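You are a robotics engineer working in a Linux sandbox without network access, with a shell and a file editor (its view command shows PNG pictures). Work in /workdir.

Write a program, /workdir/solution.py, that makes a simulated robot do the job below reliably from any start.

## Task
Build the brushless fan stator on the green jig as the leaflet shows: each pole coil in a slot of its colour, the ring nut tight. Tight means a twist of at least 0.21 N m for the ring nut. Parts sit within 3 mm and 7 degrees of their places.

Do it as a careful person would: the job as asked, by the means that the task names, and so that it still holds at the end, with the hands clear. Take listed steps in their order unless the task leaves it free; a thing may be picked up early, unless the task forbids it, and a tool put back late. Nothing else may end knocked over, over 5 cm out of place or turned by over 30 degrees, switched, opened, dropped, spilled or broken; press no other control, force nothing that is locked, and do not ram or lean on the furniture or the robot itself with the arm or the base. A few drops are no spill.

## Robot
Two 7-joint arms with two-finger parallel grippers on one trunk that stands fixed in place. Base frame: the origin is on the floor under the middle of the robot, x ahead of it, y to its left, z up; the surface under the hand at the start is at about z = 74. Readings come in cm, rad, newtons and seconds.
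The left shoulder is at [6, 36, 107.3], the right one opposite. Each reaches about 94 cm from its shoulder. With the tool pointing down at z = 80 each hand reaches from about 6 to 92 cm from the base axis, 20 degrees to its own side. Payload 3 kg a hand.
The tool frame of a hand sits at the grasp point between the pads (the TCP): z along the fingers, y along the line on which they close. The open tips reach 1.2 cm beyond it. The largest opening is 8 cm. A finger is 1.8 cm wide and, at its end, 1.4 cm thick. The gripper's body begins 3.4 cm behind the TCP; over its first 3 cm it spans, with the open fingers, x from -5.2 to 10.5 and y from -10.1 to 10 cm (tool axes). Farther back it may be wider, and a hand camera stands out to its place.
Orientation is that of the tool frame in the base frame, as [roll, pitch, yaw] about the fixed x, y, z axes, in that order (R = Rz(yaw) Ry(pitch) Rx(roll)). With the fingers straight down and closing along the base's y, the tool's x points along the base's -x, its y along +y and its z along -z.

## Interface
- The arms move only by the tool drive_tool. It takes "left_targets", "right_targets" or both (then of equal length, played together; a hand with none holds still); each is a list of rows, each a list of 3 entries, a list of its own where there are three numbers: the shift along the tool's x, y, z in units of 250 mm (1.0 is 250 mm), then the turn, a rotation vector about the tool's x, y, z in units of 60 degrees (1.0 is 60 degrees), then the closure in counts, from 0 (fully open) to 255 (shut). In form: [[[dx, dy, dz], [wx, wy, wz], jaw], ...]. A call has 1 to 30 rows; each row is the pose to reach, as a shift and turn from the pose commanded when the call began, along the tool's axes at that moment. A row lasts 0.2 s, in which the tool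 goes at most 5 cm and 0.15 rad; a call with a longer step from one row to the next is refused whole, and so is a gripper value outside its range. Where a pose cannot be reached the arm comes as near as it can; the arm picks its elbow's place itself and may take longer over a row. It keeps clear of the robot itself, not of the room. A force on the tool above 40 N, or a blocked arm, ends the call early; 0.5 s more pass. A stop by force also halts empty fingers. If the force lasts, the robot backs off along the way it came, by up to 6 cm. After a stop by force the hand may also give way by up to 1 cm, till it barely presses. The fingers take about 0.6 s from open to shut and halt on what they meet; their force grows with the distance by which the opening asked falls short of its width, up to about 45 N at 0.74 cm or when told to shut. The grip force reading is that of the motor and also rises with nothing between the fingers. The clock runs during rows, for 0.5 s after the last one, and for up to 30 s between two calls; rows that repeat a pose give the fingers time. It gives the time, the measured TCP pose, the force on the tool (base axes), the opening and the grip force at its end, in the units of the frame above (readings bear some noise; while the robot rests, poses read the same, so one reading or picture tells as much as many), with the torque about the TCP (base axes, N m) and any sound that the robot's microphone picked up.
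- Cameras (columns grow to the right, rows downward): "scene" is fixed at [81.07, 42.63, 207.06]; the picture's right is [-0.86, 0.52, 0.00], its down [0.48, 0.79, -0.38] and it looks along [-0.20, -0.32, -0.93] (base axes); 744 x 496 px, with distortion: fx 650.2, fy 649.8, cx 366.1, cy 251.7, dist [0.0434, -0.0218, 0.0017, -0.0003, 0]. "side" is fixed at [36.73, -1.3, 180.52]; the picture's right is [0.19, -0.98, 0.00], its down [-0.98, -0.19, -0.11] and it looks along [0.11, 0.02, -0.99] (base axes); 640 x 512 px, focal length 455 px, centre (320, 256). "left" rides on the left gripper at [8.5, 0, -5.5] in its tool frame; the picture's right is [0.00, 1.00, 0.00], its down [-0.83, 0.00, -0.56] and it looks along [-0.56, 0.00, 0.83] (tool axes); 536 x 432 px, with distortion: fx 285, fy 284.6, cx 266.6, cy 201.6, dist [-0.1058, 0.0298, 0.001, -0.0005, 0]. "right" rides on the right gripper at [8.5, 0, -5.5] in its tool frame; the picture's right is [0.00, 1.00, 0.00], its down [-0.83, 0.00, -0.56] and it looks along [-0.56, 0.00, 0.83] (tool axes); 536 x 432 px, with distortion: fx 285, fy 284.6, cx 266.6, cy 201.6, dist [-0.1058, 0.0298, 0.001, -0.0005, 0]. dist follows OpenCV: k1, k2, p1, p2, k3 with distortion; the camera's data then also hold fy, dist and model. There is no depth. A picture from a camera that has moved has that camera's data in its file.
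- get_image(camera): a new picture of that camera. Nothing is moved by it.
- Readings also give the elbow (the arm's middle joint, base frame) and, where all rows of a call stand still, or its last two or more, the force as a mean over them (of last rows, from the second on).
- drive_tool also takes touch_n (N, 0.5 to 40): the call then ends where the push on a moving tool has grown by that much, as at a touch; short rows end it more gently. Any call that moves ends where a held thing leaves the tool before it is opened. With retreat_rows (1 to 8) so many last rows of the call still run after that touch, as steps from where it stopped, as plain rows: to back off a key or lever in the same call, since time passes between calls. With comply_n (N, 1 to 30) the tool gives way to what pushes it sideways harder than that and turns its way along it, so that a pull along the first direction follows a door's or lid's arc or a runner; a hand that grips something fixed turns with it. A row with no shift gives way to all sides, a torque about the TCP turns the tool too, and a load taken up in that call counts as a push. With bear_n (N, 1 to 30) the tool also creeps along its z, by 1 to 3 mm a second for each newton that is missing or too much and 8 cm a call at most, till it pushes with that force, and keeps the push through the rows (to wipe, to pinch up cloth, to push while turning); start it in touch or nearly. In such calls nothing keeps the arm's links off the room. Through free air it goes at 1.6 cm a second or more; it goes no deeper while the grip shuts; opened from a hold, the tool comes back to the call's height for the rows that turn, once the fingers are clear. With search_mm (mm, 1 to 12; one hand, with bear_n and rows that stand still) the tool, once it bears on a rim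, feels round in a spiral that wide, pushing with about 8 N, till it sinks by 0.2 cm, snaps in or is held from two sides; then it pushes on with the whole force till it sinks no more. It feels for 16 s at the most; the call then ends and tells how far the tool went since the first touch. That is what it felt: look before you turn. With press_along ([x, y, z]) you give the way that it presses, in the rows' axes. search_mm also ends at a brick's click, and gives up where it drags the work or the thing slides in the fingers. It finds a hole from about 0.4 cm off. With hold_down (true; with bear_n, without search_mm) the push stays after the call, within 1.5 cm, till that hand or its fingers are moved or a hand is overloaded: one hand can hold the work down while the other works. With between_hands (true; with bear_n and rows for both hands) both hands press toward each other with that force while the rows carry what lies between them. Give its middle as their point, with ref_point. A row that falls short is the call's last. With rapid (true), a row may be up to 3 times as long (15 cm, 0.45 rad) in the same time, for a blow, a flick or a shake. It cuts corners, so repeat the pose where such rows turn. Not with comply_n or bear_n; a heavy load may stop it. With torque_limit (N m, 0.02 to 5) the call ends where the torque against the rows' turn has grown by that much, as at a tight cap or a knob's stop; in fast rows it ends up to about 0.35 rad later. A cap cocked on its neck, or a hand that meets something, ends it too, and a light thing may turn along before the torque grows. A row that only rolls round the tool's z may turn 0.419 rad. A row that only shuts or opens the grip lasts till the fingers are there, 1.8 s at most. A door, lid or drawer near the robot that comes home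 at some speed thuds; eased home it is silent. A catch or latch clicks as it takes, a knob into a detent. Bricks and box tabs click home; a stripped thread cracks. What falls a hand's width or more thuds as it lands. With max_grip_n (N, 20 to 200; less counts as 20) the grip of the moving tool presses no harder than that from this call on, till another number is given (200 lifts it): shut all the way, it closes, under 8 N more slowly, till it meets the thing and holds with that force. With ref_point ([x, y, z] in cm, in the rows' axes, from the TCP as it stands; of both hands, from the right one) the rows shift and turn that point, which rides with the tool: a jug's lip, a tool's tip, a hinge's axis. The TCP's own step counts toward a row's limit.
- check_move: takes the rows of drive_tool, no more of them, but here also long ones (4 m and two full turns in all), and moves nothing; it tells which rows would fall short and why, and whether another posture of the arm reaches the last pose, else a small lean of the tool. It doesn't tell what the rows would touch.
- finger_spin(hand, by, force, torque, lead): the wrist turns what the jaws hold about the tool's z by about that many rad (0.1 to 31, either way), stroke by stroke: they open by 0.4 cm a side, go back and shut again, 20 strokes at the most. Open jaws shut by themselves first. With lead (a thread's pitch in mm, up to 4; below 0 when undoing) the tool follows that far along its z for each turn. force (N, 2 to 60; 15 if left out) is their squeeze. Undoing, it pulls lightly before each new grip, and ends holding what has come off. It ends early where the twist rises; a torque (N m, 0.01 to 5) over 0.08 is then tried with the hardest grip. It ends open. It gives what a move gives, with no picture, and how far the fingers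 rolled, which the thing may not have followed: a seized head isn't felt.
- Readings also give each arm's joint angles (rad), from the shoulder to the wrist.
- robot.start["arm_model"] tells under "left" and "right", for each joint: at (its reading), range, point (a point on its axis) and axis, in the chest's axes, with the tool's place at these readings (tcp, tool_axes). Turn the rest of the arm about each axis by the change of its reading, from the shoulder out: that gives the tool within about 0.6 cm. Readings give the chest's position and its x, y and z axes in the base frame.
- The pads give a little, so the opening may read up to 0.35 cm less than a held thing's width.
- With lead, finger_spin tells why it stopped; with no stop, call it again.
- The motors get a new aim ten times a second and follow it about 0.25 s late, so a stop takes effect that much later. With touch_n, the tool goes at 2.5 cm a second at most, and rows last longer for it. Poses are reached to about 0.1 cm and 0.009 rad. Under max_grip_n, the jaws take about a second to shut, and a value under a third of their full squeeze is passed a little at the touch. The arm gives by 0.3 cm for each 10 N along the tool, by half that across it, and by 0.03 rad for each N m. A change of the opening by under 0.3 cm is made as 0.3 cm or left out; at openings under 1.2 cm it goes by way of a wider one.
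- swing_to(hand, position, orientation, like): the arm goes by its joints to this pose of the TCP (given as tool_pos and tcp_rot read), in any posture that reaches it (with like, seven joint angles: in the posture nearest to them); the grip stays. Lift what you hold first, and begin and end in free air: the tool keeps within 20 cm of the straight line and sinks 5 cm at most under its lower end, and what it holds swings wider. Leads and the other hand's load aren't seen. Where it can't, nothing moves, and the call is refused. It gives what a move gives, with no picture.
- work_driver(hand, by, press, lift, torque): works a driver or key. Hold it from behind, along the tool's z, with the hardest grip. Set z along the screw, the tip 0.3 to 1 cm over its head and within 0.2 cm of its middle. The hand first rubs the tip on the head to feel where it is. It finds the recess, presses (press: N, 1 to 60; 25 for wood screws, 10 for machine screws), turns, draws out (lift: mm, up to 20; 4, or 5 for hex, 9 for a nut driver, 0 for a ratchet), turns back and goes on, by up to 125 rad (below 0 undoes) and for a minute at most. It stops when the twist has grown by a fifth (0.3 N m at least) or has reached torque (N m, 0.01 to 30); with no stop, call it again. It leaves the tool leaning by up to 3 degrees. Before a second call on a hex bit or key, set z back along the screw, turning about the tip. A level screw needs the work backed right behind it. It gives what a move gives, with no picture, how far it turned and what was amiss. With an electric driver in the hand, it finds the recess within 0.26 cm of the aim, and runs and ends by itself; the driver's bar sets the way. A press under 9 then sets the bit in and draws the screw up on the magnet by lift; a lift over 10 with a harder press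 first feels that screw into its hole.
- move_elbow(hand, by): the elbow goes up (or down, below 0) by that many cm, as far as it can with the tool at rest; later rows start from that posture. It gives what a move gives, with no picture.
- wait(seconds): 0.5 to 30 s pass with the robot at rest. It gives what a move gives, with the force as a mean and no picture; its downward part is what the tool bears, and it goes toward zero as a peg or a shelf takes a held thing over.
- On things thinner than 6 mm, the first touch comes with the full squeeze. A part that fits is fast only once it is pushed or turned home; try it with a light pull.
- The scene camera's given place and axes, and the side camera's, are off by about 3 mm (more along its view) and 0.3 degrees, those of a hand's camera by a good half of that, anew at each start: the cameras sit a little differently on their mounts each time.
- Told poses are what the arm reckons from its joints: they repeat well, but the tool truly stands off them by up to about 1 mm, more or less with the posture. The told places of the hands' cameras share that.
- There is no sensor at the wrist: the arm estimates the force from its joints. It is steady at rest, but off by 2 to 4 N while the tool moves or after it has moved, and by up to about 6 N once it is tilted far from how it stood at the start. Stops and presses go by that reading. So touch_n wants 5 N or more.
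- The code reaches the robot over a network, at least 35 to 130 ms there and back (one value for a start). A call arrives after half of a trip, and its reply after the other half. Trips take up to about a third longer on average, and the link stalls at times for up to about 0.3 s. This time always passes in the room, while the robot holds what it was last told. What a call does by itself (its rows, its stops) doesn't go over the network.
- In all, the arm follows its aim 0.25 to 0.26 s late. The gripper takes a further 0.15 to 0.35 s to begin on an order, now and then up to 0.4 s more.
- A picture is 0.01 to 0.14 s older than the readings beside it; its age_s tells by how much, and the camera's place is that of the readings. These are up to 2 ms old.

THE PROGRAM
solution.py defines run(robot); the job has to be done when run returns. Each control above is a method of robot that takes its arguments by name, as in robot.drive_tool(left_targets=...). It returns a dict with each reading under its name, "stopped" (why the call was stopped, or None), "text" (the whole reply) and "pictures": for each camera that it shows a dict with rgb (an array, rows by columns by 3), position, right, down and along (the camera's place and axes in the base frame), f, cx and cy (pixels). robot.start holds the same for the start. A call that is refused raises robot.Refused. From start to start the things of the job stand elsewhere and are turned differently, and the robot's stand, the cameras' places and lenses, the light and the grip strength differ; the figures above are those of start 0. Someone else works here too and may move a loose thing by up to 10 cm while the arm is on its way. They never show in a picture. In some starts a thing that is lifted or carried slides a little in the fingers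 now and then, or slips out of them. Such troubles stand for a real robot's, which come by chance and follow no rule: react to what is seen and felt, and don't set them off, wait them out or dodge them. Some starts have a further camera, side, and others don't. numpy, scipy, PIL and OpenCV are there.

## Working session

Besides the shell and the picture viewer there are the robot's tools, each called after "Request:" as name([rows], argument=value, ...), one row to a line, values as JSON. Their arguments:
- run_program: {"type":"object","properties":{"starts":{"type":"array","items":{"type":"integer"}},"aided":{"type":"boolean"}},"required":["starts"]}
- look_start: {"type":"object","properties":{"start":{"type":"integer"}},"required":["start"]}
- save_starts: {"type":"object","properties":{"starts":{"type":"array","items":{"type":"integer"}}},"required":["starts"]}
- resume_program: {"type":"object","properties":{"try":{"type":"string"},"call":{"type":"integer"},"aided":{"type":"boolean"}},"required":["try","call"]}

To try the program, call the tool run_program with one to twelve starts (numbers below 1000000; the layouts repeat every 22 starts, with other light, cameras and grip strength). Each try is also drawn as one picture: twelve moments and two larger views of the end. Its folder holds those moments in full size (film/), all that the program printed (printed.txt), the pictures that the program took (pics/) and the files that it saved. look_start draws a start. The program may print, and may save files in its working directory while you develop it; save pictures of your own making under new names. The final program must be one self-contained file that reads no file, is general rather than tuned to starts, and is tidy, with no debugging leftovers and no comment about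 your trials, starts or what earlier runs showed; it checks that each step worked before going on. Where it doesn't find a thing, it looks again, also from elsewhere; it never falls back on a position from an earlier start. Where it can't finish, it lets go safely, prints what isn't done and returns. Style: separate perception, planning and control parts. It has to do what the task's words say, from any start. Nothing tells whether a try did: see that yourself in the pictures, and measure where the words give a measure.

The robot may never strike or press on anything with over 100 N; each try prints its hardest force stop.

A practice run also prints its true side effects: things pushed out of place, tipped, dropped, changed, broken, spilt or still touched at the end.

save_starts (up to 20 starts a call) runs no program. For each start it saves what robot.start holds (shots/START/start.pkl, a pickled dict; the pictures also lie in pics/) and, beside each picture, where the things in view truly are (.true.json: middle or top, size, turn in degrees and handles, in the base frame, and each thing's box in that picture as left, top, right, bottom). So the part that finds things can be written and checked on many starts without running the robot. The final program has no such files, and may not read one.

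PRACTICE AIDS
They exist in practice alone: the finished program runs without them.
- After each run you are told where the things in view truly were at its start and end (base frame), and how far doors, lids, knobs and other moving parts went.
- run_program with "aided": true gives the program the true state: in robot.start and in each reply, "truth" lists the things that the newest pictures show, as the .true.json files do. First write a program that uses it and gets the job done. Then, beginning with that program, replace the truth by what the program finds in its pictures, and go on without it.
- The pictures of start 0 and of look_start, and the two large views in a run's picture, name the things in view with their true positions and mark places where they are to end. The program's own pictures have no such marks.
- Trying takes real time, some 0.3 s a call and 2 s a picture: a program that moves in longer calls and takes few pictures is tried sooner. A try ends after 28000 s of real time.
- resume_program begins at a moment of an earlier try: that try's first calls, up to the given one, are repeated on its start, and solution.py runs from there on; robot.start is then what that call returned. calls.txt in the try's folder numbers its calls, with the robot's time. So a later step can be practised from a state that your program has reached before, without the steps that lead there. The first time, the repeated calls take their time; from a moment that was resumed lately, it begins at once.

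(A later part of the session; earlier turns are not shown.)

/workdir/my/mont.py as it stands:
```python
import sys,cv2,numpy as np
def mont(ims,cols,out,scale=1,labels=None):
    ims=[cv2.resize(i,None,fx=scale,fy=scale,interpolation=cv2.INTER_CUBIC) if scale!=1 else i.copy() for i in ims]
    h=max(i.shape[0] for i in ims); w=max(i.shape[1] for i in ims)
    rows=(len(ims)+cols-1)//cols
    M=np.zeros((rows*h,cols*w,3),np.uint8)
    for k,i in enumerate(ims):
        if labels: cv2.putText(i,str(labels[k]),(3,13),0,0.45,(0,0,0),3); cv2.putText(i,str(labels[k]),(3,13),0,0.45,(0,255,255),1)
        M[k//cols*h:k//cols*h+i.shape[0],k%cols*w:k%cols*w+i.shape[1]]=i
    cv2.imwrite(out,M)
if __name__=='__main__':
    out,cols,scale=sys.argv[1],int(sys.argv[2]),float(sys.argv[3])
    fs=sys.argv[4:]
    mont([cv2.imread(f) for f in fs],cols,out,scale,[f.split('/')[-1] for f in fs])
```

Request:
run_program(starts=[15,16,18,19,20,21], aided=true)

```text
start 15: the program ran to its end; ended at 626 s after 235 calls; force stops 0; side effects: none; picture: runs/024_start15/film.png
truly, at the start (base frame, cm): red pole coil middle [43.4, 3.0, 75.5], turned -43.0 degrees; yellow pole coil middle [69.4, 9.6, 75.5], turned -62.0 degrees; blue pole coil middle [68.6, 26.7, 75.5], turned -123.0 degrees; red pole coil middle [46.2, 12.7, 75.5], turned -15.0 degrees; yellow pole coil middle [59.6, 7.2, 75.5], turned 111.0 degrees; blue pole coil middle [51.0, 2.9, 75.5], turned 101.0 degrees; clamp disc middle [44.6, -6.7, 74.7], turned 39.0 degrees; nylon spacer middle [47.1, -21.4, 74.6], turned 147.0 degrees; driver board middle [72.2, -17.9, 74.7], turned -23.0 degrees; ring nut middle [52.7, -26.4, 74.7], turned -27.0 degrees; spares box lid flap middle [44.7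, 31.9, 74.1], turned to 0.0 degrees (shut 90.0, open 0.0); stator hub middle [65.7, -2.0, 80.0], turned -90.0 degrees; spares box left lid wing middle [55.3, 41.2, 74.1], turned to 0.0 degrees (shut 90.0, open 0.0); spares box lid middle [44.7, 41.5, 74.1], turned to 0.0 degrees (shut 90.0, open 0.0); spares box right lid wing middle [34.2, 41.2, 74.1], turned to 0.0 degrees (shut 90.0, open 0.0); spares box left back ear middle [56.3, 51.6, 74.1], turned to 0.0 degrees (shut 90.0, open 0.0)
truly, at the end (base frame, cm): red pole coil middle [65.7, -6.1, 78.9], turned -89.0 degrees; yellow pole coil middle [69.2, -4.1, 78.9], turned -31.0 degrees; blue pole coil middle [62.2, -4.0, 78.9], turned -150.0 degrees; red pole coil middle [65.8, 2.0, 78.9], turned 91.0 degrees; yellow pole coil middle [62.2, 0.0, 78.9], turned 151.0 degrees; blue pole coil middle [69.3, 0.0, 78.9], turned 31.0 degrees; clamp disc middle [65.8, -2.0, 80.3], turned 37.0 degrees; nylon spacer middle [65.8, -2.0, 81.6], turned 145.0 degrees; driver board middle [65.7, -2.1, 82.9], turned -32.0 degrees; ring nut middle [65.7, -2.0, 84.3], turned -46.0 degrees; leaflet middle [76.6, 64.0, 87.3], turned -90.0 degrees; wound fan stator middle [76.7, -55.5, 82.5], turned -90.0 degrees; top cover middle [61.9, -47.5, 76.0], turned -90.0 degrees; wooden stator ring middle [76.7, -55.5, 75.0], turned -90.0 degrees; spares box left back ear middle [56.3, 51.6, 74.1], turned to 0.0 degrees (shut 90.0, open 0.0); bottom cover middle [64.1, -68.0, 77.1], turned -90.0 degrees
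truly, parts that move: spares box lid flap turns from 90 (shut) to 0 (open) degrees: 0 at the start, 0 to 0 on the way, 0 at the end; spares box left lid wing turns from 90 (shut) to 0 (open) degrees: 0 at the start, 0 to 0 on the way, 0 at the end; spares box lid turns from 90 (shut) to 0 (open) degrees: 0 at the start, 0 to 0 on the way, 0 at the end; spares box right lid wing turns from 90 (shut) to 0 (open) degrees: 0 at the start, 0 to 0 on the way, 0 at the end; spares box left back ear turns from 90 (shut) to 0 (open) degrees: 0 at the start, 0 to 0 on the way, 0 at the end; spares box left side turns from 90 (shut) to 0 (open) degrees: 0 at the start, 0 to 0 on the way, 0 at the end; spares box back wall turns from 90 (shut) to 0 (open) degrees: -0 at the start, -0 to -0 on the way, -0 at the end
Setback with the blue coil: stopped in row 4 (left hand): the held thing left the tool; the commanded pose is now the measured one
The stator is built and its ring nut is tight.

start 16: the program ran to its end; ended at 665 s after 239 calls; force stops 0; side effects: none; picture: runs/024_start16/film.png
truly, at the start (base frame, cm): red pole coil middle [77.7, -25.8, 75.5], turned 91.0 degrees; yellow pole coil middle [47.7, -19.7, 75.5], turned 32.0 degrees; blue pole coil middle [60.5, -7.7, 75.5], turned 4.0 degrees; red pole coil middle [70.1, 4.3, 75.5], turned 161.0 degrees; yellow pole coil middle [51.2, 9.5, 75.5], turned 150.0 degrees; blue pole coil middle [51.2, -4.8, 75.5], turned 177.0 degrees; clamp disc middle [50.9, -41.2, 74.7], turned -107.0 degrees; nylon spacer middle [66.3, -27.6, 74.6], turned -75.0 degrees; driver board middle [74.5, -38.2, 74.7], turned 164.0 degrees; ring nut middle [71.2, -6.3, 74.7], turned -142.0 degrees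; spares box lid flap middle [44.7, 16.9, 74.1], turned to 0.0 degrees (shut 90.0, open 0.0); spares box lid middle [44.7, 26.5, 74.1], turned to 0.0 degrees (shut 90.0, open 0.0); spares box right lid wing middle [34.2, 26.2, 74.1], turned to 0.0 degrees (shut 90.0, open 0.0); spares box left lid wing middle [55.2, 26.2, 74.1], turned to 0.0 degrees (shut 90.0, open 0.0); stator hub middle [65.7, -17.0, 80.0], turned -90.0 degrees; top cover middle [61.9, -62.5, 76.0], turned -90.0 degrees
truly, at the end (base frame, cm): red pole coil middle [65.7, -21.1, 78.9], turned -89.0 degrees; yellow pole coil middle [69.2, -19.0, 78.9], turned -30.0 degrees; blue pole coil middle [62.2, -19.0, 78.9], turned -149.0 degrees; red pole coil middle [65.7, -13.0, 78.9], turned 91.0 degrees; yellow pole coil middle [62.2, -15.0, 78.9], turned 150.0 degrees; blue pole coil middle [69.2, -15.0, 78.9], turned 30.0 degrees; clamp disc middle [65.7, -17.0, 80.3], turned -101.0 degrees; nylon spacer middle [65.7, -17.0, 81.6], turned -78.0 degrees; driver board middle [65.7, -17.1, 82.9], turned 149.0 degrees; ring nut middle [65.7, -17.0, 84.3], turned 165.0 degrees; leaflet middle [76.6, 49.0, 87.3], turned -90.0 degrees; top cover middle [61.9, -62.5, 76.0], turned -90.0 degrees; rotor ring middle [76.7, -54.5, 74.8], turned -90.0 degrees; spares box left side middle [56.3, 47.2, 74.1], turned to 0.0 degrees (shut 90.0, open 0.0); wound fan stator middle [76.7, -70.5, 82.5], turned -90.0 degrees; spares box left back ear middle [56.2, 36.6, 74.1], turned to 0.0 degrees (shut 90.0, open 0.0)
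truly, parts that move: spares box lid flap turns from 90 (shut) to 0 (open) degrees: 0 at the start, 0 to 0 on the way, 0 at the end; spares box lid turns from 90 (shut) to 0 (open) degrees: 0 at the start, 0 to 0 on the way, 0 at the end; spares box right lid wing turns from 90 (shut) to 0 (open) degrees: 0 at the start, 0 to 0 on the way, 0 at the end; spares box left lid wing turns from 90 (shut) to 0 (open) degrees: 0 at the start, 0 to 0 on the way, 0 at the end; spares box back wall turns from 90 (shut) to 0 (open) degrees: -0 at the start, -0 to -0 on the way, -0 at the end; spares box left back ear turns from 90 (shut) to 0 (open) degrees: 0 at the start, 0 to 0 on the way, 0 at the end; spares box left side turns from 90 (shut) to 0 (open) degrees: 0 at the start, 0 to 0 on the way, 0 at the end; spares box left front ear turns from 90 (shut) to 0 (open) degrees: -0 at the start, -0 to -0 on the way, -0 at the end
Setback with the yellow coil: the fingers didn't get hold of it
The stator is built and its ring nut is tight.

start 18: the program ran to its end; ended at 684 s after 250 calls; force stops 0; side effects: none; picture: runs/024_start18/film.png
truly, at the start (base frame, cm): red pole coil middle [85.2, -7.6, 75.5], turned 119.0 degrees; yellow pole coil middle [53.3, -21.3, 75.5], turned -95.0 degrees; blue pole coil middle [59.6, 14.3, 75.5], turned -147.0 degrees; red pole coil middle [77.6, -4.3, 75.5], turned 34.0 degrees; yellow pole coil middle [77.5, 15.2, 75.5], turned 37.0 degrees; blue pole coil middle [85.6, 5.7, 75.5], turned -22.0 degrees; clamp disc middle [70.1, -27.3, 74.7], turned -22.0 degrees; nylon spacer middle [57.7, -29.4, 74.6], turned -114.0 degrees; driver board middle [81.9, -22.7, 74.7], turned 101.0 degrees;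 ring nut middle [69.8, -1.4, 74.7], turned 17.0 degrees; stator hub middle [70.7, -12.0, 80.0], turned -90.0 degrees; spares box lid flap middle [49.7, 21.9, 74.1], turned to 0.0 degrees (shut 90.0, open 0.0); spares box left lid wing middle [60.3, 31.2, 74.1], turned to 0.0 degrees (shut 90.0, open 0.0); spares box lid middle [49.7, 31.5, 74.1], turned to 0.0 degrees (shut 90.0, open 0.0); spares box left back ear middle [61.3, 41.6, 74.1], turned to 0.0 degrees (shut 90.0, open 0.0); spares box right lid wing middle [39.2, 31.2, 74.1], turned to 0.0 degrees (shut 90.0, open 0.0)
truly, at the end (base frame, cm): red pole coil middle [70.7, -16.1, 78.9], turned -89.0 degrees; yellow pole coil middle [74.2, -14.1, 78.9], turned -30.0 degrees; blue pole coil middle [67.2, -14.0, 78.9], turned -150.0 degrees; red pole coil middle [70.7, -8.0, 78.9], turned 91.0 degrees; yellow pole coil middle [67.2, -10.0, 78.9], turned 150.0 degrees; blue pole coil middle [74.2, -10.0, 78.9], turned 31.0 degrees; clamp disc middle [70.7, -12.0, 80.3], turned -16.0 degrees; nylon spacer middle [70.7, -12.0, 81.6], turned -122.0 degrees; driver board middle [70.7, -12.1, 82.9], turned 148.0 degrees; ring nut middle [70.7, -12.0, 84.3], turned 5.0 degrees; leaflet middle [81.6, 54.0, 87.3], turned -90.0 degrees; top cover middle [66.9, -57.5, 76.0], turned -90.0 degrees; spares box left side middle [61.3, 52.2, 74.1], turned to 0.0 degrees (shut 90.0, open 0.0); spares box left back ear middle [61.3, 41.6, 74.1], turned to 0.0 degrees (shut 90.0, open 0.0); spares box left front ear middle [61.3, 62.9, 74.1], turned to -0.0 degrees (shut 90.0, open 0.0); rotor ring middle [81.7, -49.5, 74.8], turned -90.0 degrees
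truly, parts that move: spares box lid flap turns from 90 (shut) to 0 (open) degrees: 0 at the start, 0 to 0 on the way, 0 at the end; spares box left lid wing turns from 90 (shut) to 0 (open) degrees: 0 at the start, 0 to 0 on the way, 0 at the end; spares box lid turns from 90 (shut) to 0 (open) degrees: 0 at the start, 0 to 0 on the way, 0 at the end; spares box left back ear turns from 90 (shut) to 0 (open) degrees: 0 at the start, 0 to 0 on the way, 0 at the end; spares box right lid wing turns from 90 (shut) to 0 (open) degrees: 0 at the start, 0 to 0 on the way, 0 at the end; spares box left side turns from 90 (shut) to 0 (open) degrees: 0 at the start, 0 to 0 on the way, 0 at the end; spares box left front ear turns from 90 (shut) to 0 (open) degrees: -0 at the start, -0 to -0 on the way, -0 at the end; spares box back wall turns from 90 (shut) to 0 (open) degrees: -0 at the start, -0 to -0 on the way, -0 at the end
The stator is built and its ring nut is tight.

start 19: the program ran to its end; ended at 297 s after 103 calls; force stops 0; side effects: none; picture: runs/024_start19/film.png
truly, at the start (base frame, cm): red pole coil middle [76.0, 12.8, 75.5], turned -89.0 degrees; yellow pole coil middle [55.3, 12.4, 75.5], turned 119.0 degrees; blue pole coil middle [72.6, 22.5, 75.5], turned 176.0 degrees; red pole coil middle [65.1, 16.7, 75.5], turned -141.0 degrees; yellow pole coil middle [43.1, 12.1, 75.5], turned 120.0 degrees; blue pole coil middle [54.8, 25.3, 75.5], turned 33.0 degrees; clamp disc middle [61.6, -13.3, 74.7], turned -149.0 degrees; nylon spacer middle [68.9, -6.3, 74.6], turned 11.0 degrees; driver board middle [77.5, -8.5, 74.7], turned -166.0 degrees; ring nut middle [75.6, -21.7, 74.7], turned -13.0 degrees; top cover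 middle [61.9, -42.5, 76.0], turned -90.0 degrees; rotor ring middle [76.7, -34.5, 74.8], turned -90.0 degrees; stator hub middle [65.7, 3.0, 80.0], turned -90.0 degrees; wound fan stator middle [76.7, -50.5, 82.5], turned -90.0 degrees; wooden stator ring middle [76.7, -50.5, 75.0], turned -90.0 degrees; spares box left lid wing middle [55.3, 46.2, 74.1], turned to 0.0 degrees (shut 90.0, open 0.0)
truly, at the end (base frame, cm): red pole coil middle [78.8, 13.8, 75.6], turned -73.0 degrees; yellow pole coil middle [55.3, 12.4, 75.5], turned 119.0 degrees; blue pole coil middle [72.6, 22.5, 75.5], turned 176.0 degrees; red pole coil middle [65.8, -1.0, 78.9], turned -90.0 degrees; yellow pole coil middle [43.1, 12.1, 75.5], turned 120.0 degrees; blue pole coil middle [54.8, 25.3, 75.5], turned 33.0 degrees; clamp disc middle [61.6, -13.3, 74.7], turned -149.0 degrees; nylon spacer middle [68.9, -6.3, 74.6], turned 11.0 degrees; driver board middle [77.5, -8.5, 74.7], turned -166.0 degrees; ring nut middle [75.6, -21.7, 74.7], turned -13.0 degrees; wound fan stator middle [76.7, -50.5, 82.5], turned -90.0 degrees; leaflet middle [76.6, 69.0, 87.3], turned -90.0 degrees; top cover middle [61.9, -42.5, 76.0], turned -90.0 degrees; bottom cover middle [64.1, -63.0, 77.1], turned -90.0 degrees; wooden stator ring middle [76.7, -50.5, 75.0], turned -90.0 degrees; spares box left back ear middle [56.3, 56.6, 74.1], turned to 0.0 degrees (shut 90.0, open 0.0)
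truly, parts that move: spares box left lid wing turns from 90 (shut) to 0 (open) degrees: 0 at the start, 0 to 0 on the way, 0 at the end; spares box lid flap turns from 90 (shut) to 0 (open) degrees: 0 at the start, 0 to 0 on the way, 0 at the end; spares box left back ear turns from 90 (shut) to 0 (open) degrees: 0 at the start, 0 to 0 on the way, 0 at the end; spares box left side turns from 90 (shut) to 0 (open) degrees: 0 at the start, 0 to 0 on the way, 0 at the end
Setback with the red coil: stopped in row 6 (left hand): the held thing left the tool; the commanded pose is now the measured one
Setback with the red coil: no free way for the hand
Setback with the red coil: no free way for the hand
Setback with the red coil: no free way for the hand
Setback with the red coil: no free way for the hand
Setback with the red coil: no free way for the hand
Setback with the red coil: no free way for the hand
Setback with the red coil: no free way for the hand
Setback with the red coil: no free way for the hand
Setback with the red coil: no free way for the hand
Setback with the red coil: no free way for the hand
Setback with the red coil: no free way for the hand
Setback with the red coil: no free way for the hand
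Stopped: the red coil couldn't be fitted. Not done: fit the red coil, fit the yellow coil, fit the yellow coil, fit the blue coil, fit the blue coil, fit the clamp disc, fit the nylon spacer, fit the driver board, fit the ring nut, tighten the ring nut.

start 20: the program ran to its end; ended at 663 s after 244 calls; force stops 0; side effects: none; picture: runs/024_start20/film.png
truly, at the start (base frame, cm): red pole coil middle [51.0, -8.9, 75.5], turned -124.0 degrees; yellow pole coil middle [67.6, 6.6, 75.5], turned -6.0 degrees; blue pole coil middle [66.5, 24.2, 75.5], turned 1.0 degrees; red pole coil middle [61.3, 8.3, 75.5], turned -90.0 degrees; yellow pole coil middle [71.8, 15.5, 75.5], turned -111.0 degrees; blue pole coil middle [50.7, 12.8, 75.5], turned -163.0 degrees; clamp disc middle [80.2, 10.2, 74.7], turned -14.0 degrees; nylon spacer middle [57.2, -26.2, 74.6], turned -6.0 degrees; driver board middle [79.4, -20.9, 74.7], turned -106.0 degrees; ring nut middle [80.4, -9.0, 74.7], turned -72.0 degrees; spares box lid flap middle [49.7, 31.9, 74.1], turned to 0.0 degrees (shut 90.0, open 0.0); top cover middle [66.9, -47.5, 76.0], turned -90.0 degrees; spares box left lid wing middle [60.3, 41.2, 74.1], turned to 0.0 degrees (shut 90.0, open 0.0); spares box lid middle [49.7, 41.5, 74.1], turned to 0.0 degrees (shut 90.0, open 0.0); stator hub middle [70.7, -2.0, 80.0], turned -90.0 degrees; rotor ring middle [81.7, -39.5, 74.8], turned -90.0 degrees
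truly, at the end (base frame, cm): red pole coil middle [70.7, 2.1, 78.9], turned 91.0 degrees; yellow pole coil middle [67.2, 0.1, 78.9], turned 150.0 degrees; blue pole coil middle [67.2, -4.0, 78.9], turned -149.0 degrees; red pole coil middle [70.7, -6.1, 78.9], turned -89.0 degrees; yellow pole coil middle [74.2, -4.1, 78.9], turned -29.0 degrees; blue pole coil middle [74.2, 0.0, 78.9], turned 31.0 degrees; clamp disc middle [70.7, -2.1, 80.3], turned 44.0 degrees; nylon spacer middle [70.7, -2.0, 81.6], turned -17.0 degrees; driver board middle [70.7, -2.0, 82.9], turned -93.0 degrees; ring nut middle [70.7, -2.0, 84.3], turned -31.0 degrees; top cover middle [66.9, -47.5, 76.0], turned -90.0 degrees; leaflet middle [81.6, 64.0, 87.3], turned -90.0 degrees; spares box left back ear middle [61.3, 51.6, 74.1], turned to 0.0 degrees (shut 90.0, open 0.0); wound fan stator middle [81.7, -55.5, 82.5], turned -90.0 degrees; bottom cover middle [69.1, -68.0, 77.1], turned -90.0 degrees; spares box left side middle [61.3, 62.2, 74.1], turned to 0.0 degrees (shut 90.0, open 0.0)
truly, parts that move: spares box lid flap turns from 90 (shut) to 0 (open) degrees: 0 at the start, 0 to 0 on the way, 0 at the end; spares box left lid wing turns from 90 (shut) to 0 (open) degrees: 0 at the start, 0 to 0 on the way, 0 at the end; spares box lid turns from 90 (shut) to 0 (open) degrees: 0 at the start, 0 to 0 on the way, 0 at the end; spares box right lid wing turns from 90 (shut) to 0 (open) degrees: 0 at the start, 0 to 0 on the way, 0 at the end; spares box left back ear turns from 90 (shut) to 0 (open) degrees: 0 at the start, 0 to 0 on the way, 0 at the end; spares box left side turns from 90 (shut) to 0 (open) degrees: 0 at the start, 0 to 0 on the way, 0 at the end; spares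 box back wall turns from 90 (shut) to 0 (open) degrees: -0 at the start, -0 to -0 on the way, -0 at the end
Setback with the red coil: stopped in row 6 (left hand): the held thing left the tool; the commanded pose is now the measured one
The stator is built and its ring nut is tight.

start 21: the program ran to its end; ended at 669 s after 254 calls; force stops 0; side effects: none; picture: runs/024_start21/film.png
truly, at the start (base frame, cm): red pole coil middle [75.0, 8.7, 75.5], turned -55.0 degrees; yellow pole coil middle [59.3, 14.5, 75.5], turned 80.0 degrees; blue pole coil middle [65.2, 2.6, 75.5], turned 124.0 degrees; red pole coil middle [64.9, -16.0, 75.5], turned 42.0 degrees; yellow pole coil middle [66.7, 18.5, 75.5], turned 137.0 degrees; blue pole coil middle [57.3, -2.9, 75.5], turned 162.0 degrees; clamp disc middle [70.5, -26.7, 74.7], turned -72.0 degrees; nylon spacer middle [68.4, -40.7, 74.6], turned 22.0 degrees; driver board middle [82.6, -27.1, 74.7], turned 51.0 degrees; ring nut middle [62.6, -30.2, 74.7], turned 170.0 degrees; spares box lid flap middle [54.7, 26.9, 74.1], turned to 0.0 degrees (shut 90.0, open 0.0); spares box lid middle [54.7, 36.5, 74.1], turned to 0.0 degrees (shut 90.0, open 0.0); spares box left lid wing middle [65.2, 36.2, 74.1], turned to 0.0 degrees (shut 90.0, open 0.0); stator hub middle [75.7, -7.0, 80.0], turned -90.0 degrees; spares box right lid wing middle [44.2, 36.2, 74.1], turned to 0.0 degrees (shut 90.0, open 0.0); spares box back wall middle [54.7, 46.6, 74.1], turned to -0.0 degrees (shut 90.0, open 0.0)
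truly, at the end (base frame, cm): red pole coil middle [75.7, -11.1, 78.9], turned -89.0 degrees; yellow pole coil middle [72.2, -4.9, 78.9], turned 150.0 degrees; blue pole coil middle [72.2, -9.0, 78.9], turned -150.0 degrees; red pole coil middle [75.8, -2.9, 78.9], turned 89.0 degrees; yellow pole coil middle [79.2, -9.1, 78.9], turned -30.0 degrees; blue pole coil middle [79.2, -5.0, 78.9], turned 30.0 degrees; clamp disc middle [75.7, -7.0, 80.3], turned -77.0 degrees; nylon spacer middle [75.7, -7.0, 81.6], turned 47.0 degrees; driver board middle [75.7, -7.0, 82.9], turned 89.0 degrees; ring nut middle [75.7, -7.0, 84.3], turned 151.0 degrees; top cover middle [71.9, -52.5, 76.0], turned -90.0 degrees; leaflet middle [86.6, 59.0, 87.3], turned -90.0 degrees; spares box left side middle [66.3, 57.2, 74.1], turned to 0.0 degrees (shut 90.0, open 0.0); spares box left back ear middle [66.2, 46.6, 74.1], turned to 0.0 degrees (shut 90.0, open 0.0); spares box middle [54.7, 57.2, 74.1], turned 180.0 degrees; spares box back wall middle [54.7, 46.6, 74.1], turned to -0.0 degrees (shut 90.0, open 0.0)
truly, parts that move: spares box lid flap turns from 90 (shut) to 0 (open) degrees: 0 at the start, 0 to 0 on the way, 0 at the end; spares box lid turns from 90 (shut) to 0 (open) degrees: 0 at the start, 0 to 0 on the way, 0 at the end; spares box left lid wing turns from 90 (shut) to 0 (open) degrees: 0 at the start, 0 to 0 on the way, 0 at the end; spares box right lid wing turns from 90 (shut) to 0 (open) degrees: 0 at the start, 0 to 0 on the way, 0 at the end; spares box back wall turns from 90 (shut) to 0 (open) degrees: -0 at the start, -0 to -0 on the way, -0 at the end; spares box left back ear turns from 90 (shut) to 0 (open) degrees: 0 at the start, 0 to 0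 on the way, 0 at the end; spares box left side turns from 90 (shut) to 0 (open) degrees: 0 at the start, 0 to 0 on the way, 0 at the end
Setback with the yellow coil: stopped in row 10 (right hand): the held thing left the tool; the commanded pose is now the measured one
The stator is built and its ring nut is tight.
```

```bash
cd /workdir/my && python3 rep.py 024; cut -c1-330 /workdir/runs/024_start19/log.txt
```

```text
== 024_start15 626 c235 END
  SLID 155 c69  hold pic18 (0.37 0.01 1.52|tip -3.1) gap 2.65 q0.73 (69.28 -3.96 83.67|0 -1 -30) TRUE [69.2, -4.0, 83.7] y-30.0 t0 cpu 0 exp [ 0.4   0.98 -4.  ]
   265 c123 PRINT Setback with the blue coil: stopped in row 4 (left hand): the held thing left the tool; the commanded pose is now the measured one
   363 c175  ROUND (65.77 -1.89 82.62|-180 0 90)
   406 c202  FELT driver board True
   438 c223  FELT ring nut True
   622 c234  NUT 84.52999999999997 TRUE [65.7, -2.0, 84.3] y-46.0 t0 TRUE [65.7, -2.1, 82.9] y-32.0 t0
  plan rR rL yL yR bR bL bL cL nL dR rR
  holds 2,3 -6,5 -3,54 1,-10 -7,-6 -4,5 2,7 -16,19 -11,-1 10,-13
  seen .80 .84 .80 .77 .68 .80 .79 .56 .68 .74 .71 .75 .74 .78 .57 .66 seated .80 .73 .73 .79 .77 .00 .73 .83 .81 .44 .54
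== 024_start16 665 c239 END
   170 c75 PRINT Setback with the yellow coil: the fingers didn't get hold of it
   349 c159  DONE pic33 blue coil q0.71 [-0.04 -0.08 -0.28] 1deg TRUE [62.3, -19.0, 78.9] y-150.0 t0
   384 c174  ROUND (65.65 -16.96 81.78|180 -0 -135)
   414 c191  ROUND (65.52 -16.98 82.62|-180 0 -120)
   482 c224  ROUND (65.63 -16.99 86.26|180 1 -107)
   662 c238  NUT 84.32999999999998 TRUE [65.7, -17.0, 84.3] y165.0 t0 TRUE [65.7, -17.1, 82.9] y149.0 t0
  plan rR rR> rR yR yR yR bR> bR bL cR nR dR rR
  holds -7,-3 -10,-9 -2,-7 -1,-9 0,-4 -9,10 -14,1 0,-16 -8,-7 14,-20
  seen .80 .72 .84 .80 .78 .82 .81 .75 .74 .78 .73 .83 .74 .67 .95 seated .79 .77 .00 .77 .78 .79 .71 .79 .60 .63 .78
== 024_start18 684 c250 END
   458 c221  FELT driver board True
   494 c235  ROUND (70.66 -12.05 86.15|180 0 -120)
   680 c249  NUT 84.52999999999997 TRUE [70.7, -12.0, 84.3] y5.0 t0 TRUE [70.7, -12.1, 82.9] y148.0 t0
  plan rR> rR rR> rR yL yR bL bL> bR cR nR dR rR
  holds -6,-1 -4,-4 13,-6 6,-5 -3,5 -4,-5 -13,6 -13,-1 -12,-1 14,-19
  seen .70 .72 .82 .68 .85 .84 .75 .79 .74 .73 .76 .82 .71 .86 .94 seated .83 .75 .75 .79 .73 .77 .86 .58 .53 .70
== 024_start19 297 c103 END
   82 c32 PRINT Setback with the red coil: stopped in row 6 (left hand): the held thing left the tool; the commanded pose is now the measured one
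   130 c54 PRINT Setback with the red coil: no free way for the hand (65.75 -1.19 89.98|-180 -0 89) [0.419, 0.672, 0.169, 1.546, -0.127, 0.939, -0.953]
   136 c58 PRINT Setback with the red coil: no free way for the hand (65.74 -1.19 92.00|-180 0 148) [0.553, 0.632, 0.002, 1.55, 0.002, 0.956, -0.002]
   148 c62 PRINT Setback with the red coil: no free way for the hand (65.69 -1.23 92.03|180 -0 148) [0.557, 0.632, 0.0, 1.546, -0.005, 0.963, 0.005]
   161 c66 PRINT Setback with the red coil: no free way for the hand (65.71 -1.15 92.01|-180 0 148) [0.552, 0.63, 0.005, 1.553, 0.0, 0.955, 0.0]
   175 c70 PRINT Setback with the red coil: no free way for the hand (65.72 -1.23 91.96|180 -0 148) [0.555, 0.634, 0.003, 1.545, -0.007, 0.963, 0.007]
   188 c74 PRINT Setback with the red coil: no free way for the hand (65.73 -1.22 92.04|-180 0 148) [0.55, 0.63, 0.009, 1.552, -0.003, 0.955, -0.007]
   202 c78 PRINT Setback with the red coil: no free way for the hand (65.73 -1.25 91.98|180 -0 148) [0.553, 0.635, 0.005, 1.543, -0.009, 0.967, 0.007]
   215 c82 PRINT Setback with the red coil: no free way for the hand (65.72 -1.29 91.99|-180 0 148) [0.55, 0.634, 0.01, 1.546, -0.003, 0.962, 0.003]
   230 c86 PRINT Setback with the red coil: no free way for the hand (65.75 -1.26 91.95|180 -0 148) [0.55, 0.637, 0.01, 1.541, -0.009, 0.967, 0.002]
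   241 c90 PRINT Setback with the red coil: no free way for the hand (65.76 -1.28 92.02|180 -0 148) [0.548, 0.635, 0.01, 1.539, -0.009, 0.969, 0.002]
   255 c94 PRINT Setback with the red coil: no free way for the hand (65.77 -1.29 91.97|-180 1 148) [0.548, 0.632, 0.012, 1.553, -0.009, 0.948, 0.003]
   269 c98 PRINT Setback with the red coil: no free way for the hand (65.77 -1.26 91.95|180 -0 148) [0.548, 0.637, 0.012, 1.539, -0.01, 0.967, 0.012]
   284 c102 PRINT Stopped: the red coil couldn't be fitted. Not done: fit the red coil, fit the yellow coil, fit the yellow coil, fit the blue coil, fit the blue coil, fit t
  plan rL rL rL> rL> rL> rL> rL> rL> rL> rL> rL> rL> rL> rL>
  holds -4,2
  seen .77 .77 .71 .75 .73 .74 .74 .73 .73 .74 .74 .73 .73 .73 .73 .73 seated 0.19 .74
== 024_start20 663 c244 END
   112 c49 PRINT Setback with the red coil: stopped in row 6 (left hand): the held thing left the tool; the commanded pose is now the measured one
   474 c229  ROUND (70.57 -2.25 86.43|180 1 -120)
   659 c243  NUT 84.52999999999997 TRUE [70.7, -2.0, 84.3] y-31.0 t0 TRUE [70.7, -2.0, 82.9] y-93.0 t0
  plan rL rL rR yL yL> yR bL bL cL nR dR rR
  holds -5,3 4,-4 -7,2 -4,0 4,-2 9,-6 -8,8 -1,-5 -7,3 19,-15
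  seen .80 .77 .44 .57 .66 .84 .74 .78 .77 .79 .77 .77 .84 .69 .51 .84 .86 seated .77 0.19 .80 .77 .77 .78 .75 .86 .50 .81 .84
== 024_start21 669 c254 END
   250 c107 PRINT Setback with the yellow coil: stopped in row 10 (right hand): the held thing left the tool; the commanded pose is now the measured one
   254 c112  DONE pic24 yellow coil q-0.05 [-0.34 -0.25 -0.1 ] 1deg TRUE [72.2, -5.0, 78.9] y150.0 t0
   482 c242  FELT ring nut True
   664 c253  NUT 84.52999999999997 TRUE [75.7, -7.0, 84.3] y151.0 t0 TRUE [75.7, -7.0, 82.9] y89.0 t0
  plan rR rL> rR yR yL> yR yR bR bR cR nR dR rR
  holds -5,-1 -5,1 -1,-2 7,-8 9,-7 -2,-1 -12,5 12,-11 -4,0 14,-13
  seen .84 .68 .84 .81 .82 .82 .81 .81 .81 .79 .77 .78 .79 .71 .46 .70 .75 seated .81 .76 .78 0.05 .77 .75 .78 .85 .46 .75 .41
56 c23 bearings {'left': '(65.71 3.02 79.60|0 0 90)', 'right': '(65.70 2.92 79.60|0 0 90)'} [[-0.07, -0.08, 0.24], [-0.03, 0.09, 0.55]] driver board 0.89 [78. -8.]|clamp disc 0.80 [ 62. -13.]|red coil 0.75 [76. 13.]|yellow coil 0.74 [56. 13.]|red coil 0.71 [65. 17.]|blue coil 0.66 [55. 25.]|yellow coil 0.68 [43. 12.]|red coil 0.
56 c23 CHOOSE red coil (76.00 12.87 75.49|-0 -0 -90) left final pick (76.00 12.52 76.39|-180 0 90) w2.7 f0.0 goal (65.70 -1.00 78.90|0 0 -90) t0>0 cpu 0
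69 c28  revise pic11  ['(65.14 16.78 75.49|-0 -0 -142) q0.77 TRUE [65.1, 16.7, 75.5] y-141.0 t0', '(76.01 12.90 75.49|-0 0 -89) q0.77 TRUE [76.0, 12.8, 75.5] y-89.0 t0'] cpu 6
78 c30  feel False [ 0.02 -0.    0.08] z76.47
80 c31  grasp gap 2.66 (0.34 0.00 0.95|tip 0.0)
82 c32 STOP stopped in row 6 (left hand): the held thing left the tool; the comman (76.04 12.56 76.44|-180 -0 91) [[74.71, 10.87, 88.49], 2.06, 0.1]
82 c32 PRINT Setback with the red coil: stopped in row 6 (left hand): the held thing left the tool; the commanded pose is now the measured one
87 c36  revise pic12  ['(78.72 13.85 75.56|-90 -22 -72) q0.71 TRUE [78.8, 13.8, 75.6] y-73.0 t90'] cpu 5
87 c37  DONE pic13 red coil q-0.19 [0.03 0.21 0.01] 3deg TRUE [65.1, 16.7, 75.5] y-141.0 t0
87 c37 CHOOSE red coil (65.14 16.78 75.49|-0 -0 -142) left final pick (64.86 16.56 76.39|-180 0 38) w2.7 f0.0 goal (65.70 -1.00 78.90|0 0 -90) t0>0 cpu 1
99 c40  revise pic14  ['(65.14 16.75 75.49|0 0 -142) q0.75 TRUE [65.1, 16.7, 75.5] y-141.0 t0'] cpu 8
111 c42  feel False [-0.04 -0.03 -0.01] z76.38
112 c43  grasp gap 2.66 (0.29 0.00 0.87|tip 0.0)
116 c45  hold pic15 (0.25 -0.00 0.89|tip 1.1) gap 2.69 q0.72 (65.71 -1.04 84.05|0 -1 -90) TRUE [65.7, -1.1, 84.0] y-90.0 t0 cpu 0
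116 c45  hub [ 0.03 -0.05 -0.04]
124 c50  feel True [ 0.07 -0.    0.38] z79.80
126 c51  feel True [-0.09 -0.19 -0.03] z79.82
130 c54  DONE pic16 red coil q0.74 [ 0.07  0.05 -0.  ] 0deg TRUE [65.8, -1.0, 78.9] y-90.0 t0
130 c54 CHOOSE red coil (78.72 13.85 75.56|-90 -22 -72) left stage pick (79.12 13.58 76.88|-180 -10 -162) w3.5 f0.6 goal (48.00 2.00 76.13|-40 -14 151) t90>42 cpu 1
130 c54 PRINT Setback with the red coil: no free way for the hand (65.75 -1.19 89.98|-180 -0 89) [0.419, 0.672, 0.169, 1.546, -0.127, 0.939, -0.953]
136 c58  revise pic17  ['(78.74 13.83 75.58|-90 -22 -74) q0.73 TRUE [78.8, 13.8, 75.6] y-73.0 t90'] cpu 6
136 c58 CHOOSE red coil (78.74 13.83 75.58|-90 -22 -74) left stage pick (78.67 13.37 76.99|-180 -10 -164) w3.3 f0.9 goal (48.00 2.00 76.91|-40 -14 150) t90>42 cpu 1
136 c58 PRINT Setback with the red coil: no free way for the hand (65.74 -1.19 92.00|-180 0 148) [0.553, 0.632, 0.002, 1.55, 0.002, 0.956, -0.002]
148 c62  revise pic18  ['(78.70 13.84 75.58|-90 -22 -74) q0.74 TRUE [78.8, 13.8, 75.6] y-73.0 t90'] cpu 8
148 c62 CHOOSE red coil (78.70 13.84 75.58|-90 -22 -74) left stage pick (78.63 13.37 76.99|-180 -10 -164) w3.3 f0.9 goal (48.00 2.00 76.91|-40 -14 150) t90>42 cpu 1
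148 c62 PRINT Setback with the red coil: no free way for the hand (65.69 -1.23 92.03|180 -0 148) [0.557, 0.632, 0.0, 1.546, -0.005, 0.963, 0.005]
161 c66  revise pic19  ['(78.72 13.84 75.58|-90 -22 -74) q0.74 TRUE [78.8, 13.8, 75.6] y-73.0 t90'] cpu 9
161 c66 CHOOSE red coil (78.72 13.84 75.58|-90 -22 -74) left stage pick (78.65 13.37 76.99|-180 -10 -164) w3.3 f0.9 goal (48.00 2.00 76.91|-40 -14 150) t90>42 cpu 1
161 c66 PRINT Setback with the red coil: no free way for the hand (65.71 -1.15 92.01|-180 0 148) [0.552, 0.63, 0.005, 1.553, 0.0, 0.955, 0.0]
175 c70  revise pic20  ['(78.69 13.80 75.58|-90 -22 -74) q0.73 TRUE [78.8, 13.8, 75.6] y-73.0 t90'] cpu 8
175 c70 CHOOSE red coil (78.69 13.80 75.58|-90 -22 -74) left stage pick (78.63 13.34 76.99|-180 -10 -164) w3.3 f0.9 goal (48.00 2.00 76.91|-40 -14 150) t90>42 cpu 1
175 c70 PRINT Setback with the red coil: no free way for the hand (65.72 -1.23 91.96|180 -0 148) [0.555, 0.634, 0.003, 1.545, -0.007, 0.963, 0.007]
188 c74  revise pic21  ['(78.72 13.84 75.58|-90 -22 -74) q0.73 TRUE [78.8, 13.8, 75.6] y-73.0 t90'] cpu 9
188 c74 CHOOSE red coil (78.72 13.84 75.58|-90 -22 -74) left stage pick (78.66 13.38 76.99|-180 -10 -164) w3.3 f0.9 goal (48.00 2.00 76.91|-40 -14 150) t90>42 cpu 1
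188 c74 PRINT Setback with the red coil: no free way for the hand (65.73 -1.22 92.04|-180 0 148) [0.55, 0.63, 0.009, 1.552, -0.003, 0.955, -0.007]
202 c78  revise pic22  ['(78.71 13.85 75.58|-90 -22 -74) q0.74 TRUE [78.8, 13.8, 75.6] y-73.0 t90'] cpu 9
202 c78 CHOOSE red coil (78.71 13.85 75.58|-90 -22 -74) left stage pick (78.65 13.38 76.99|-180 -10 -164) w3.3 f0.9 goal (48.00 2.00 76.91|-40 -14 150) t90>42 cpu 1
202 c78 PRINT Setback with the red coil: no free way for the hand (65.73 -1.25 91.98|180 -0 148) [0.553, 0.635, 0.005, 1.543, -0.009, 0.967, 0.007]
215 c82  revise pic23  ['(78.70 13.82 75.58|-90 -22 -74) q0.74 TRUE [78.8, 13.8, 75.6] y-73.0 t90'] cpu 10
215 c82 CHOOSE red coil (78.70 13.82 75.58|-90 -22 -74) left stage pick (78.64 13.35 76.99|-180 -10 -164) w3.3 f0.9 goal (48.00 2.00 76.91|-40 -14 150) t90>42 cpu 1
215 c82 PRINT Setback with the red coil: no free way for the hand (65.72 -1.29 91.99|-180 0 148) [0.55, 0.634, 0.01, 1.546, -0.003, 0.962, 0.003]
230 c86  revise pic24  ['(78.72 13.86 75.58|-90 -22 -74) q0.73 TRUE [78.8, 13.8, 75.6] y-73.0 t90'] cpu 7
230 c86 CHOOSE red coil (78.72 13.86 75.58|-90 -22 -74) left stage pick (79.12 13.58 76.90|-180 -10 -164) w3.5 f0.6 goal (48.00 2.00 76.13|-40 -14 150) t90>42 cpu 1
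230 c86 PRINT Setback with the red coil: no free way for the hand (65.75 -1.26 91.95|180 -0 148) [0.55, 0.637, 0.01, 1.541, -0.009, 0.967, 0.002]
241 c90  revise pic25  ['(78.71 13.82 75.58|-90 -22 -74) q0.73 TRUE [78.8, 13.8, 75.6] y-73.0 t90'] cpu 9
241 c90 CHOOSE red coil (78.71 13.82 75.58|-90 -22 -74) left stage pick (78.65 13.35 76.99|-180 -10 -164) w3.3 f0.9 goal (48.00 2.00 76.91|-40 -14 150) t90>42 cpu 1
241 c90 PRINT Setback with the red coil: no free way for the hand (65.76 -1.28 92.02|180 -0 148) [0.548, 0.635, 0.01, 1.539, -0.009, 0.969, 0.002]
255 c94  revise pic26  ['(78.74 13.82 75.58|-90 -22 -74) q0.73 TRUE [78.8, 13.8, 75.6] y-73.0 t90'] cpu 9
255 c94 CHOOSE red coil (78.74 13.82 75.58|-90 -22 -74) left stage pick (78.68 13.35 76.99|180 -10 -164) w3.3 f0.9 goal (48.00 2.00 76.91|-40 -14 150) t90>42 cpu 1
255 c94 PRINT Setback with the red coil: no free way for the hand (65.77 -1.29 91.97|-180 1 148) [0.548, 0.632, 0.012, 1.553, -0.009, 0.948, 0.003]
269 c98  revise pic27  ['(78.69 13.84 75.58|-90 -22 -74) q0.73 TRUE [78.8, 13.8, 75.6] y-73.0 t90'] cpu 10
269 c98 CHOOSE red coil (78.69 13.84 75.58|-90 -22 -74) left stage pick (78.62 13.37 76.99|180 -10 -164) w3.3 f0.9 goal (48.00 2.00 76.91|-40 -14 150) t90>42 cpu 1
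269 c98 PRINT Setback with the red coil: no free way for the hand (65.77 -1.26 91.95|180 -0 148) [0.548, 0.637, 0.012, 1.539, -0.01, 0.967, 0.012]
284 c102  revise pic28  ['(78.68 13.83 75.58|-90 -22 -74) q0.73 TRUE [78.8, 13.8, 75.6] y-73.0 t90'] cpu 9
284 c102 PRINT Stopped: the red coil couldn't be fitted. Not done: fit the red coil, fit the yellow coil, fit the yellow coil, fit the blue coil, fit the blue coil, fit the clamp disc, fit the nylon spacer, fit the driver board, fit the ring nut, tighten the ring nut.
297 c103 END
```

```bash
cd /workdir/my && cat dev.py
```

```text
import sys,json,glob,pickle,time,os
sys.path.insert(0,'/workdir/my')
import numpy as np, cv2
np.set_printoptions(precision=3,suppress=True,linewidth=200)
from sol import *
KIND={k.name:k for k in KINDS}
import sol
from mont import mont
def picture(p):
    d=json.load(open(p.replace('.png','.json'))); d['rgb']=cv2.imread(p)[...,::-1].copy(); return d
def rest(x,y,z,yaw): return shift(x,y,z)@turn(Z*yaw*DEG)
def overlay(view,items,size=400,pad=1.25,gamma=0.7):
    uv=view.project(place(items[0][1],items[0][0].corners)); c=(uv.max(0)+uv.min(0))/2; h=max((uv.max(0)-uv.min(0)).max()/2*pad,12)
    s=size/(2*h); M=np.array([[s,0,size/2-s*c[0]],[0,s,size/2-s*c[1]]])
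    im=cv2.warpAffine((255*np.clip(view.rgb[...,::-1]*.55,0,1)**gamma).astype(np.uint8),M,(size,size),flags=cv2.INTER_CUBIC)
    for (shape,pose),col in zip(items,[(0,255,0),(255,255,0),(255,0,255)]):
        pts,_=view.edges_of(shape,pose)
        for q in view.project(pts): cv2.circle(im,tuple(np.round((M[:,:2]@q+M[:,2])*8).astype(int).tolist()),8,col,-1,cv2.LINE_AA,3)
    return im
def targets(view,shape,pose,grey=1.0,width=1.0):
    points,normals=view.edges_of(shape,pose); pixels=view.project(points); local=place(inverse(pose),points)
    lev=sample(view.level,pixels[:,None]); offsets=np.linspace(-2.5,2.5,21)*width
    for _ in range(5):
        c=view.steepness(pixels[:,None]+offsets[:,None]*normals[:,None],normals[:,None],grey)/lev
        pull=c**2*np.exp(-.5*(offsets/width)**2)+1e-9; pixels=pixels+normals*(pull@offsets/pull.sum(1))[:,None]
    w=pull.max(1)/(pull.max(1)+.04**2)
    return local,normals,pixels,w
def kind_of(name): return name.replace(' pole','')
def truths(p):
    return [(kind_of(t['name']),rest(*t['centre'],t['yaw'])) for t in json.load(open(p.replace('.png','.true.json')))['things'] if kind_of(t['name']) in KIND]
def scatter(sets,xr,yr,xs,ys,size=700):
    im=np.full((size,size,3),255,np.uint8)
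    f=lambda x,y:(int((x-xr[0])/(xr[1]-xr[0])*size),int((yr[1]-y)/(yr[1]-yr[0])*size))
    for x in np.arange(np.ceil(xr[0]/xs)*xs,xr[1],xs): cv2.line(im,f(x,yr[0]),f(x,yr[1]),(220,220,220)); cv2.putText(im,f'{x:.3g}',(f(x,0)[0],size-3),0,.4,(0,0,0))
    for y in np.arange(np.ceil(yr[0]/ys)*ys,yr[1],ys): cv2.line(im,f(xr[0],y),f(xr[1],y),(220,220,220)); cv2.putText(im,f'{y:.3g}',(2,f(0,y)[1]),0,.4,(0,0,0))
    for x,y,c in sets:
        for a,b in zip(x,y): cv2.circle(im,f(a,b),1,c,-1)
    return im

def run_pics(run): return [f for f in sorted(glob.glob(f'/workdir/runs/{run}/pics/*.png'),key=lambda f:int(os.path.basename(f).split('_')[0])) if not os.path.basename(f).startswith('000_')]
def side_of(f): return 'left' if 'left' in os.path.basename(f) else 'right'
def layout(s):
    L=pickle.load(open('/workdir/my/layouts.pkl','rb'))[s%22]
    return [(kind_of(t['name']),rest(*t['centre'],t['yaw'])) for t in L.values() if kind_of(t['name']) in KIND or t['name']=='stator hub']
def plain_views(run):
    tc={}; out=[]
    for f in run_pics(run):
        p=picture(f); s=side_of(f)
        if s not in tc: tc[s]=table_colour(p)
        out.append(View(p,8,np.zeros(3),tc[s]))
    return out

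def load_run(run):
    """n -> (View, meta)"""
    fs=run_pics(run); meta=[json.loads(l) for l in open(f'/workdir/runs/{run}/pics.jsonl')]; tc={}; out={}
    class L(dict):
        def __missing__(s,n):
            m=meta[n-1]; sd=m['side']
            if sd not in tc: tc[sd]=table_colour(picture(fs[[q['side'] for q in meta].index(sd)]))
            s[n]=View(picture(fs[n-1]),m['gap'],np.array(m['mount']),tc[sd]); return s[n]
    return L(),{m['n']:m for m in meta}
def true_pose(m,name,near):
    c=[t for t in m['truth'] if kind_of(t['name'])==name]
    if not c: return None
    t=min(c,key=lambda t:np.linalg.norm(np.array(t['centre'])-near)); return rest(*t['centre'],t['yaw'])
def scene_of(run):
    V,M=load_run(run); vs=[V[n] for n in range(1,5)]; sc=Scene(vs,find_hub(vs,WORK_AREA)); return sc,V,M
def draw_scene(sc,k=1):
    im=cv2.resize(cv2.cvtColor(sc.table.bare*200,cv2.COLOR_GRAY2BGR),None,fx=k,fy=k)
    f=lambda p:(int((p[1]+66)*4*k),int((p[0]-30)*4*k))
    for y,x in zip(WORK_AREA.ys,sc.table.foot_x): cv2.circle(im,f((x,y)),1,(0,0,255))
    for p in sc.clutter_points(): cv2.circle(im,f(p),0,(255,120,0))
    for p in sc.loose: cv2.circle(im,f(p.position),int(8*k),(0,255,0) if sc.doubt(p)<0 else (0,160,255))
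    return im[::-1,::-1].copy()
def cached_scene(run,fresh=False):
    f=f'/tmp/sc_{run}.pkl'
    if fresh or not os.path.exists(f):
        sc=scene_of(run)[0]; pickle.dump(dict(hub=sc.hub,table=sc.table,loose=[(p.kind.name,p.pose,p.quality) for p in sc.loose]),open(f,'wb'))
    d=pickle.load(open(f,'rb')); sc=Scene.__new__(Scene); sc.hub=d['hub']; sc.table=d['table']; sc.fitted=[]; sc.mishaps=[]; sc.letdowns=[]
    sc.loose=[Sighting(KIND[k],P,np.zeros(3),1,q,1) for k,P,q in d['loose']]
    sc.leaflets,sc.clutter=sc.leaflet_points(),sc.clutter_points(); return sc
```

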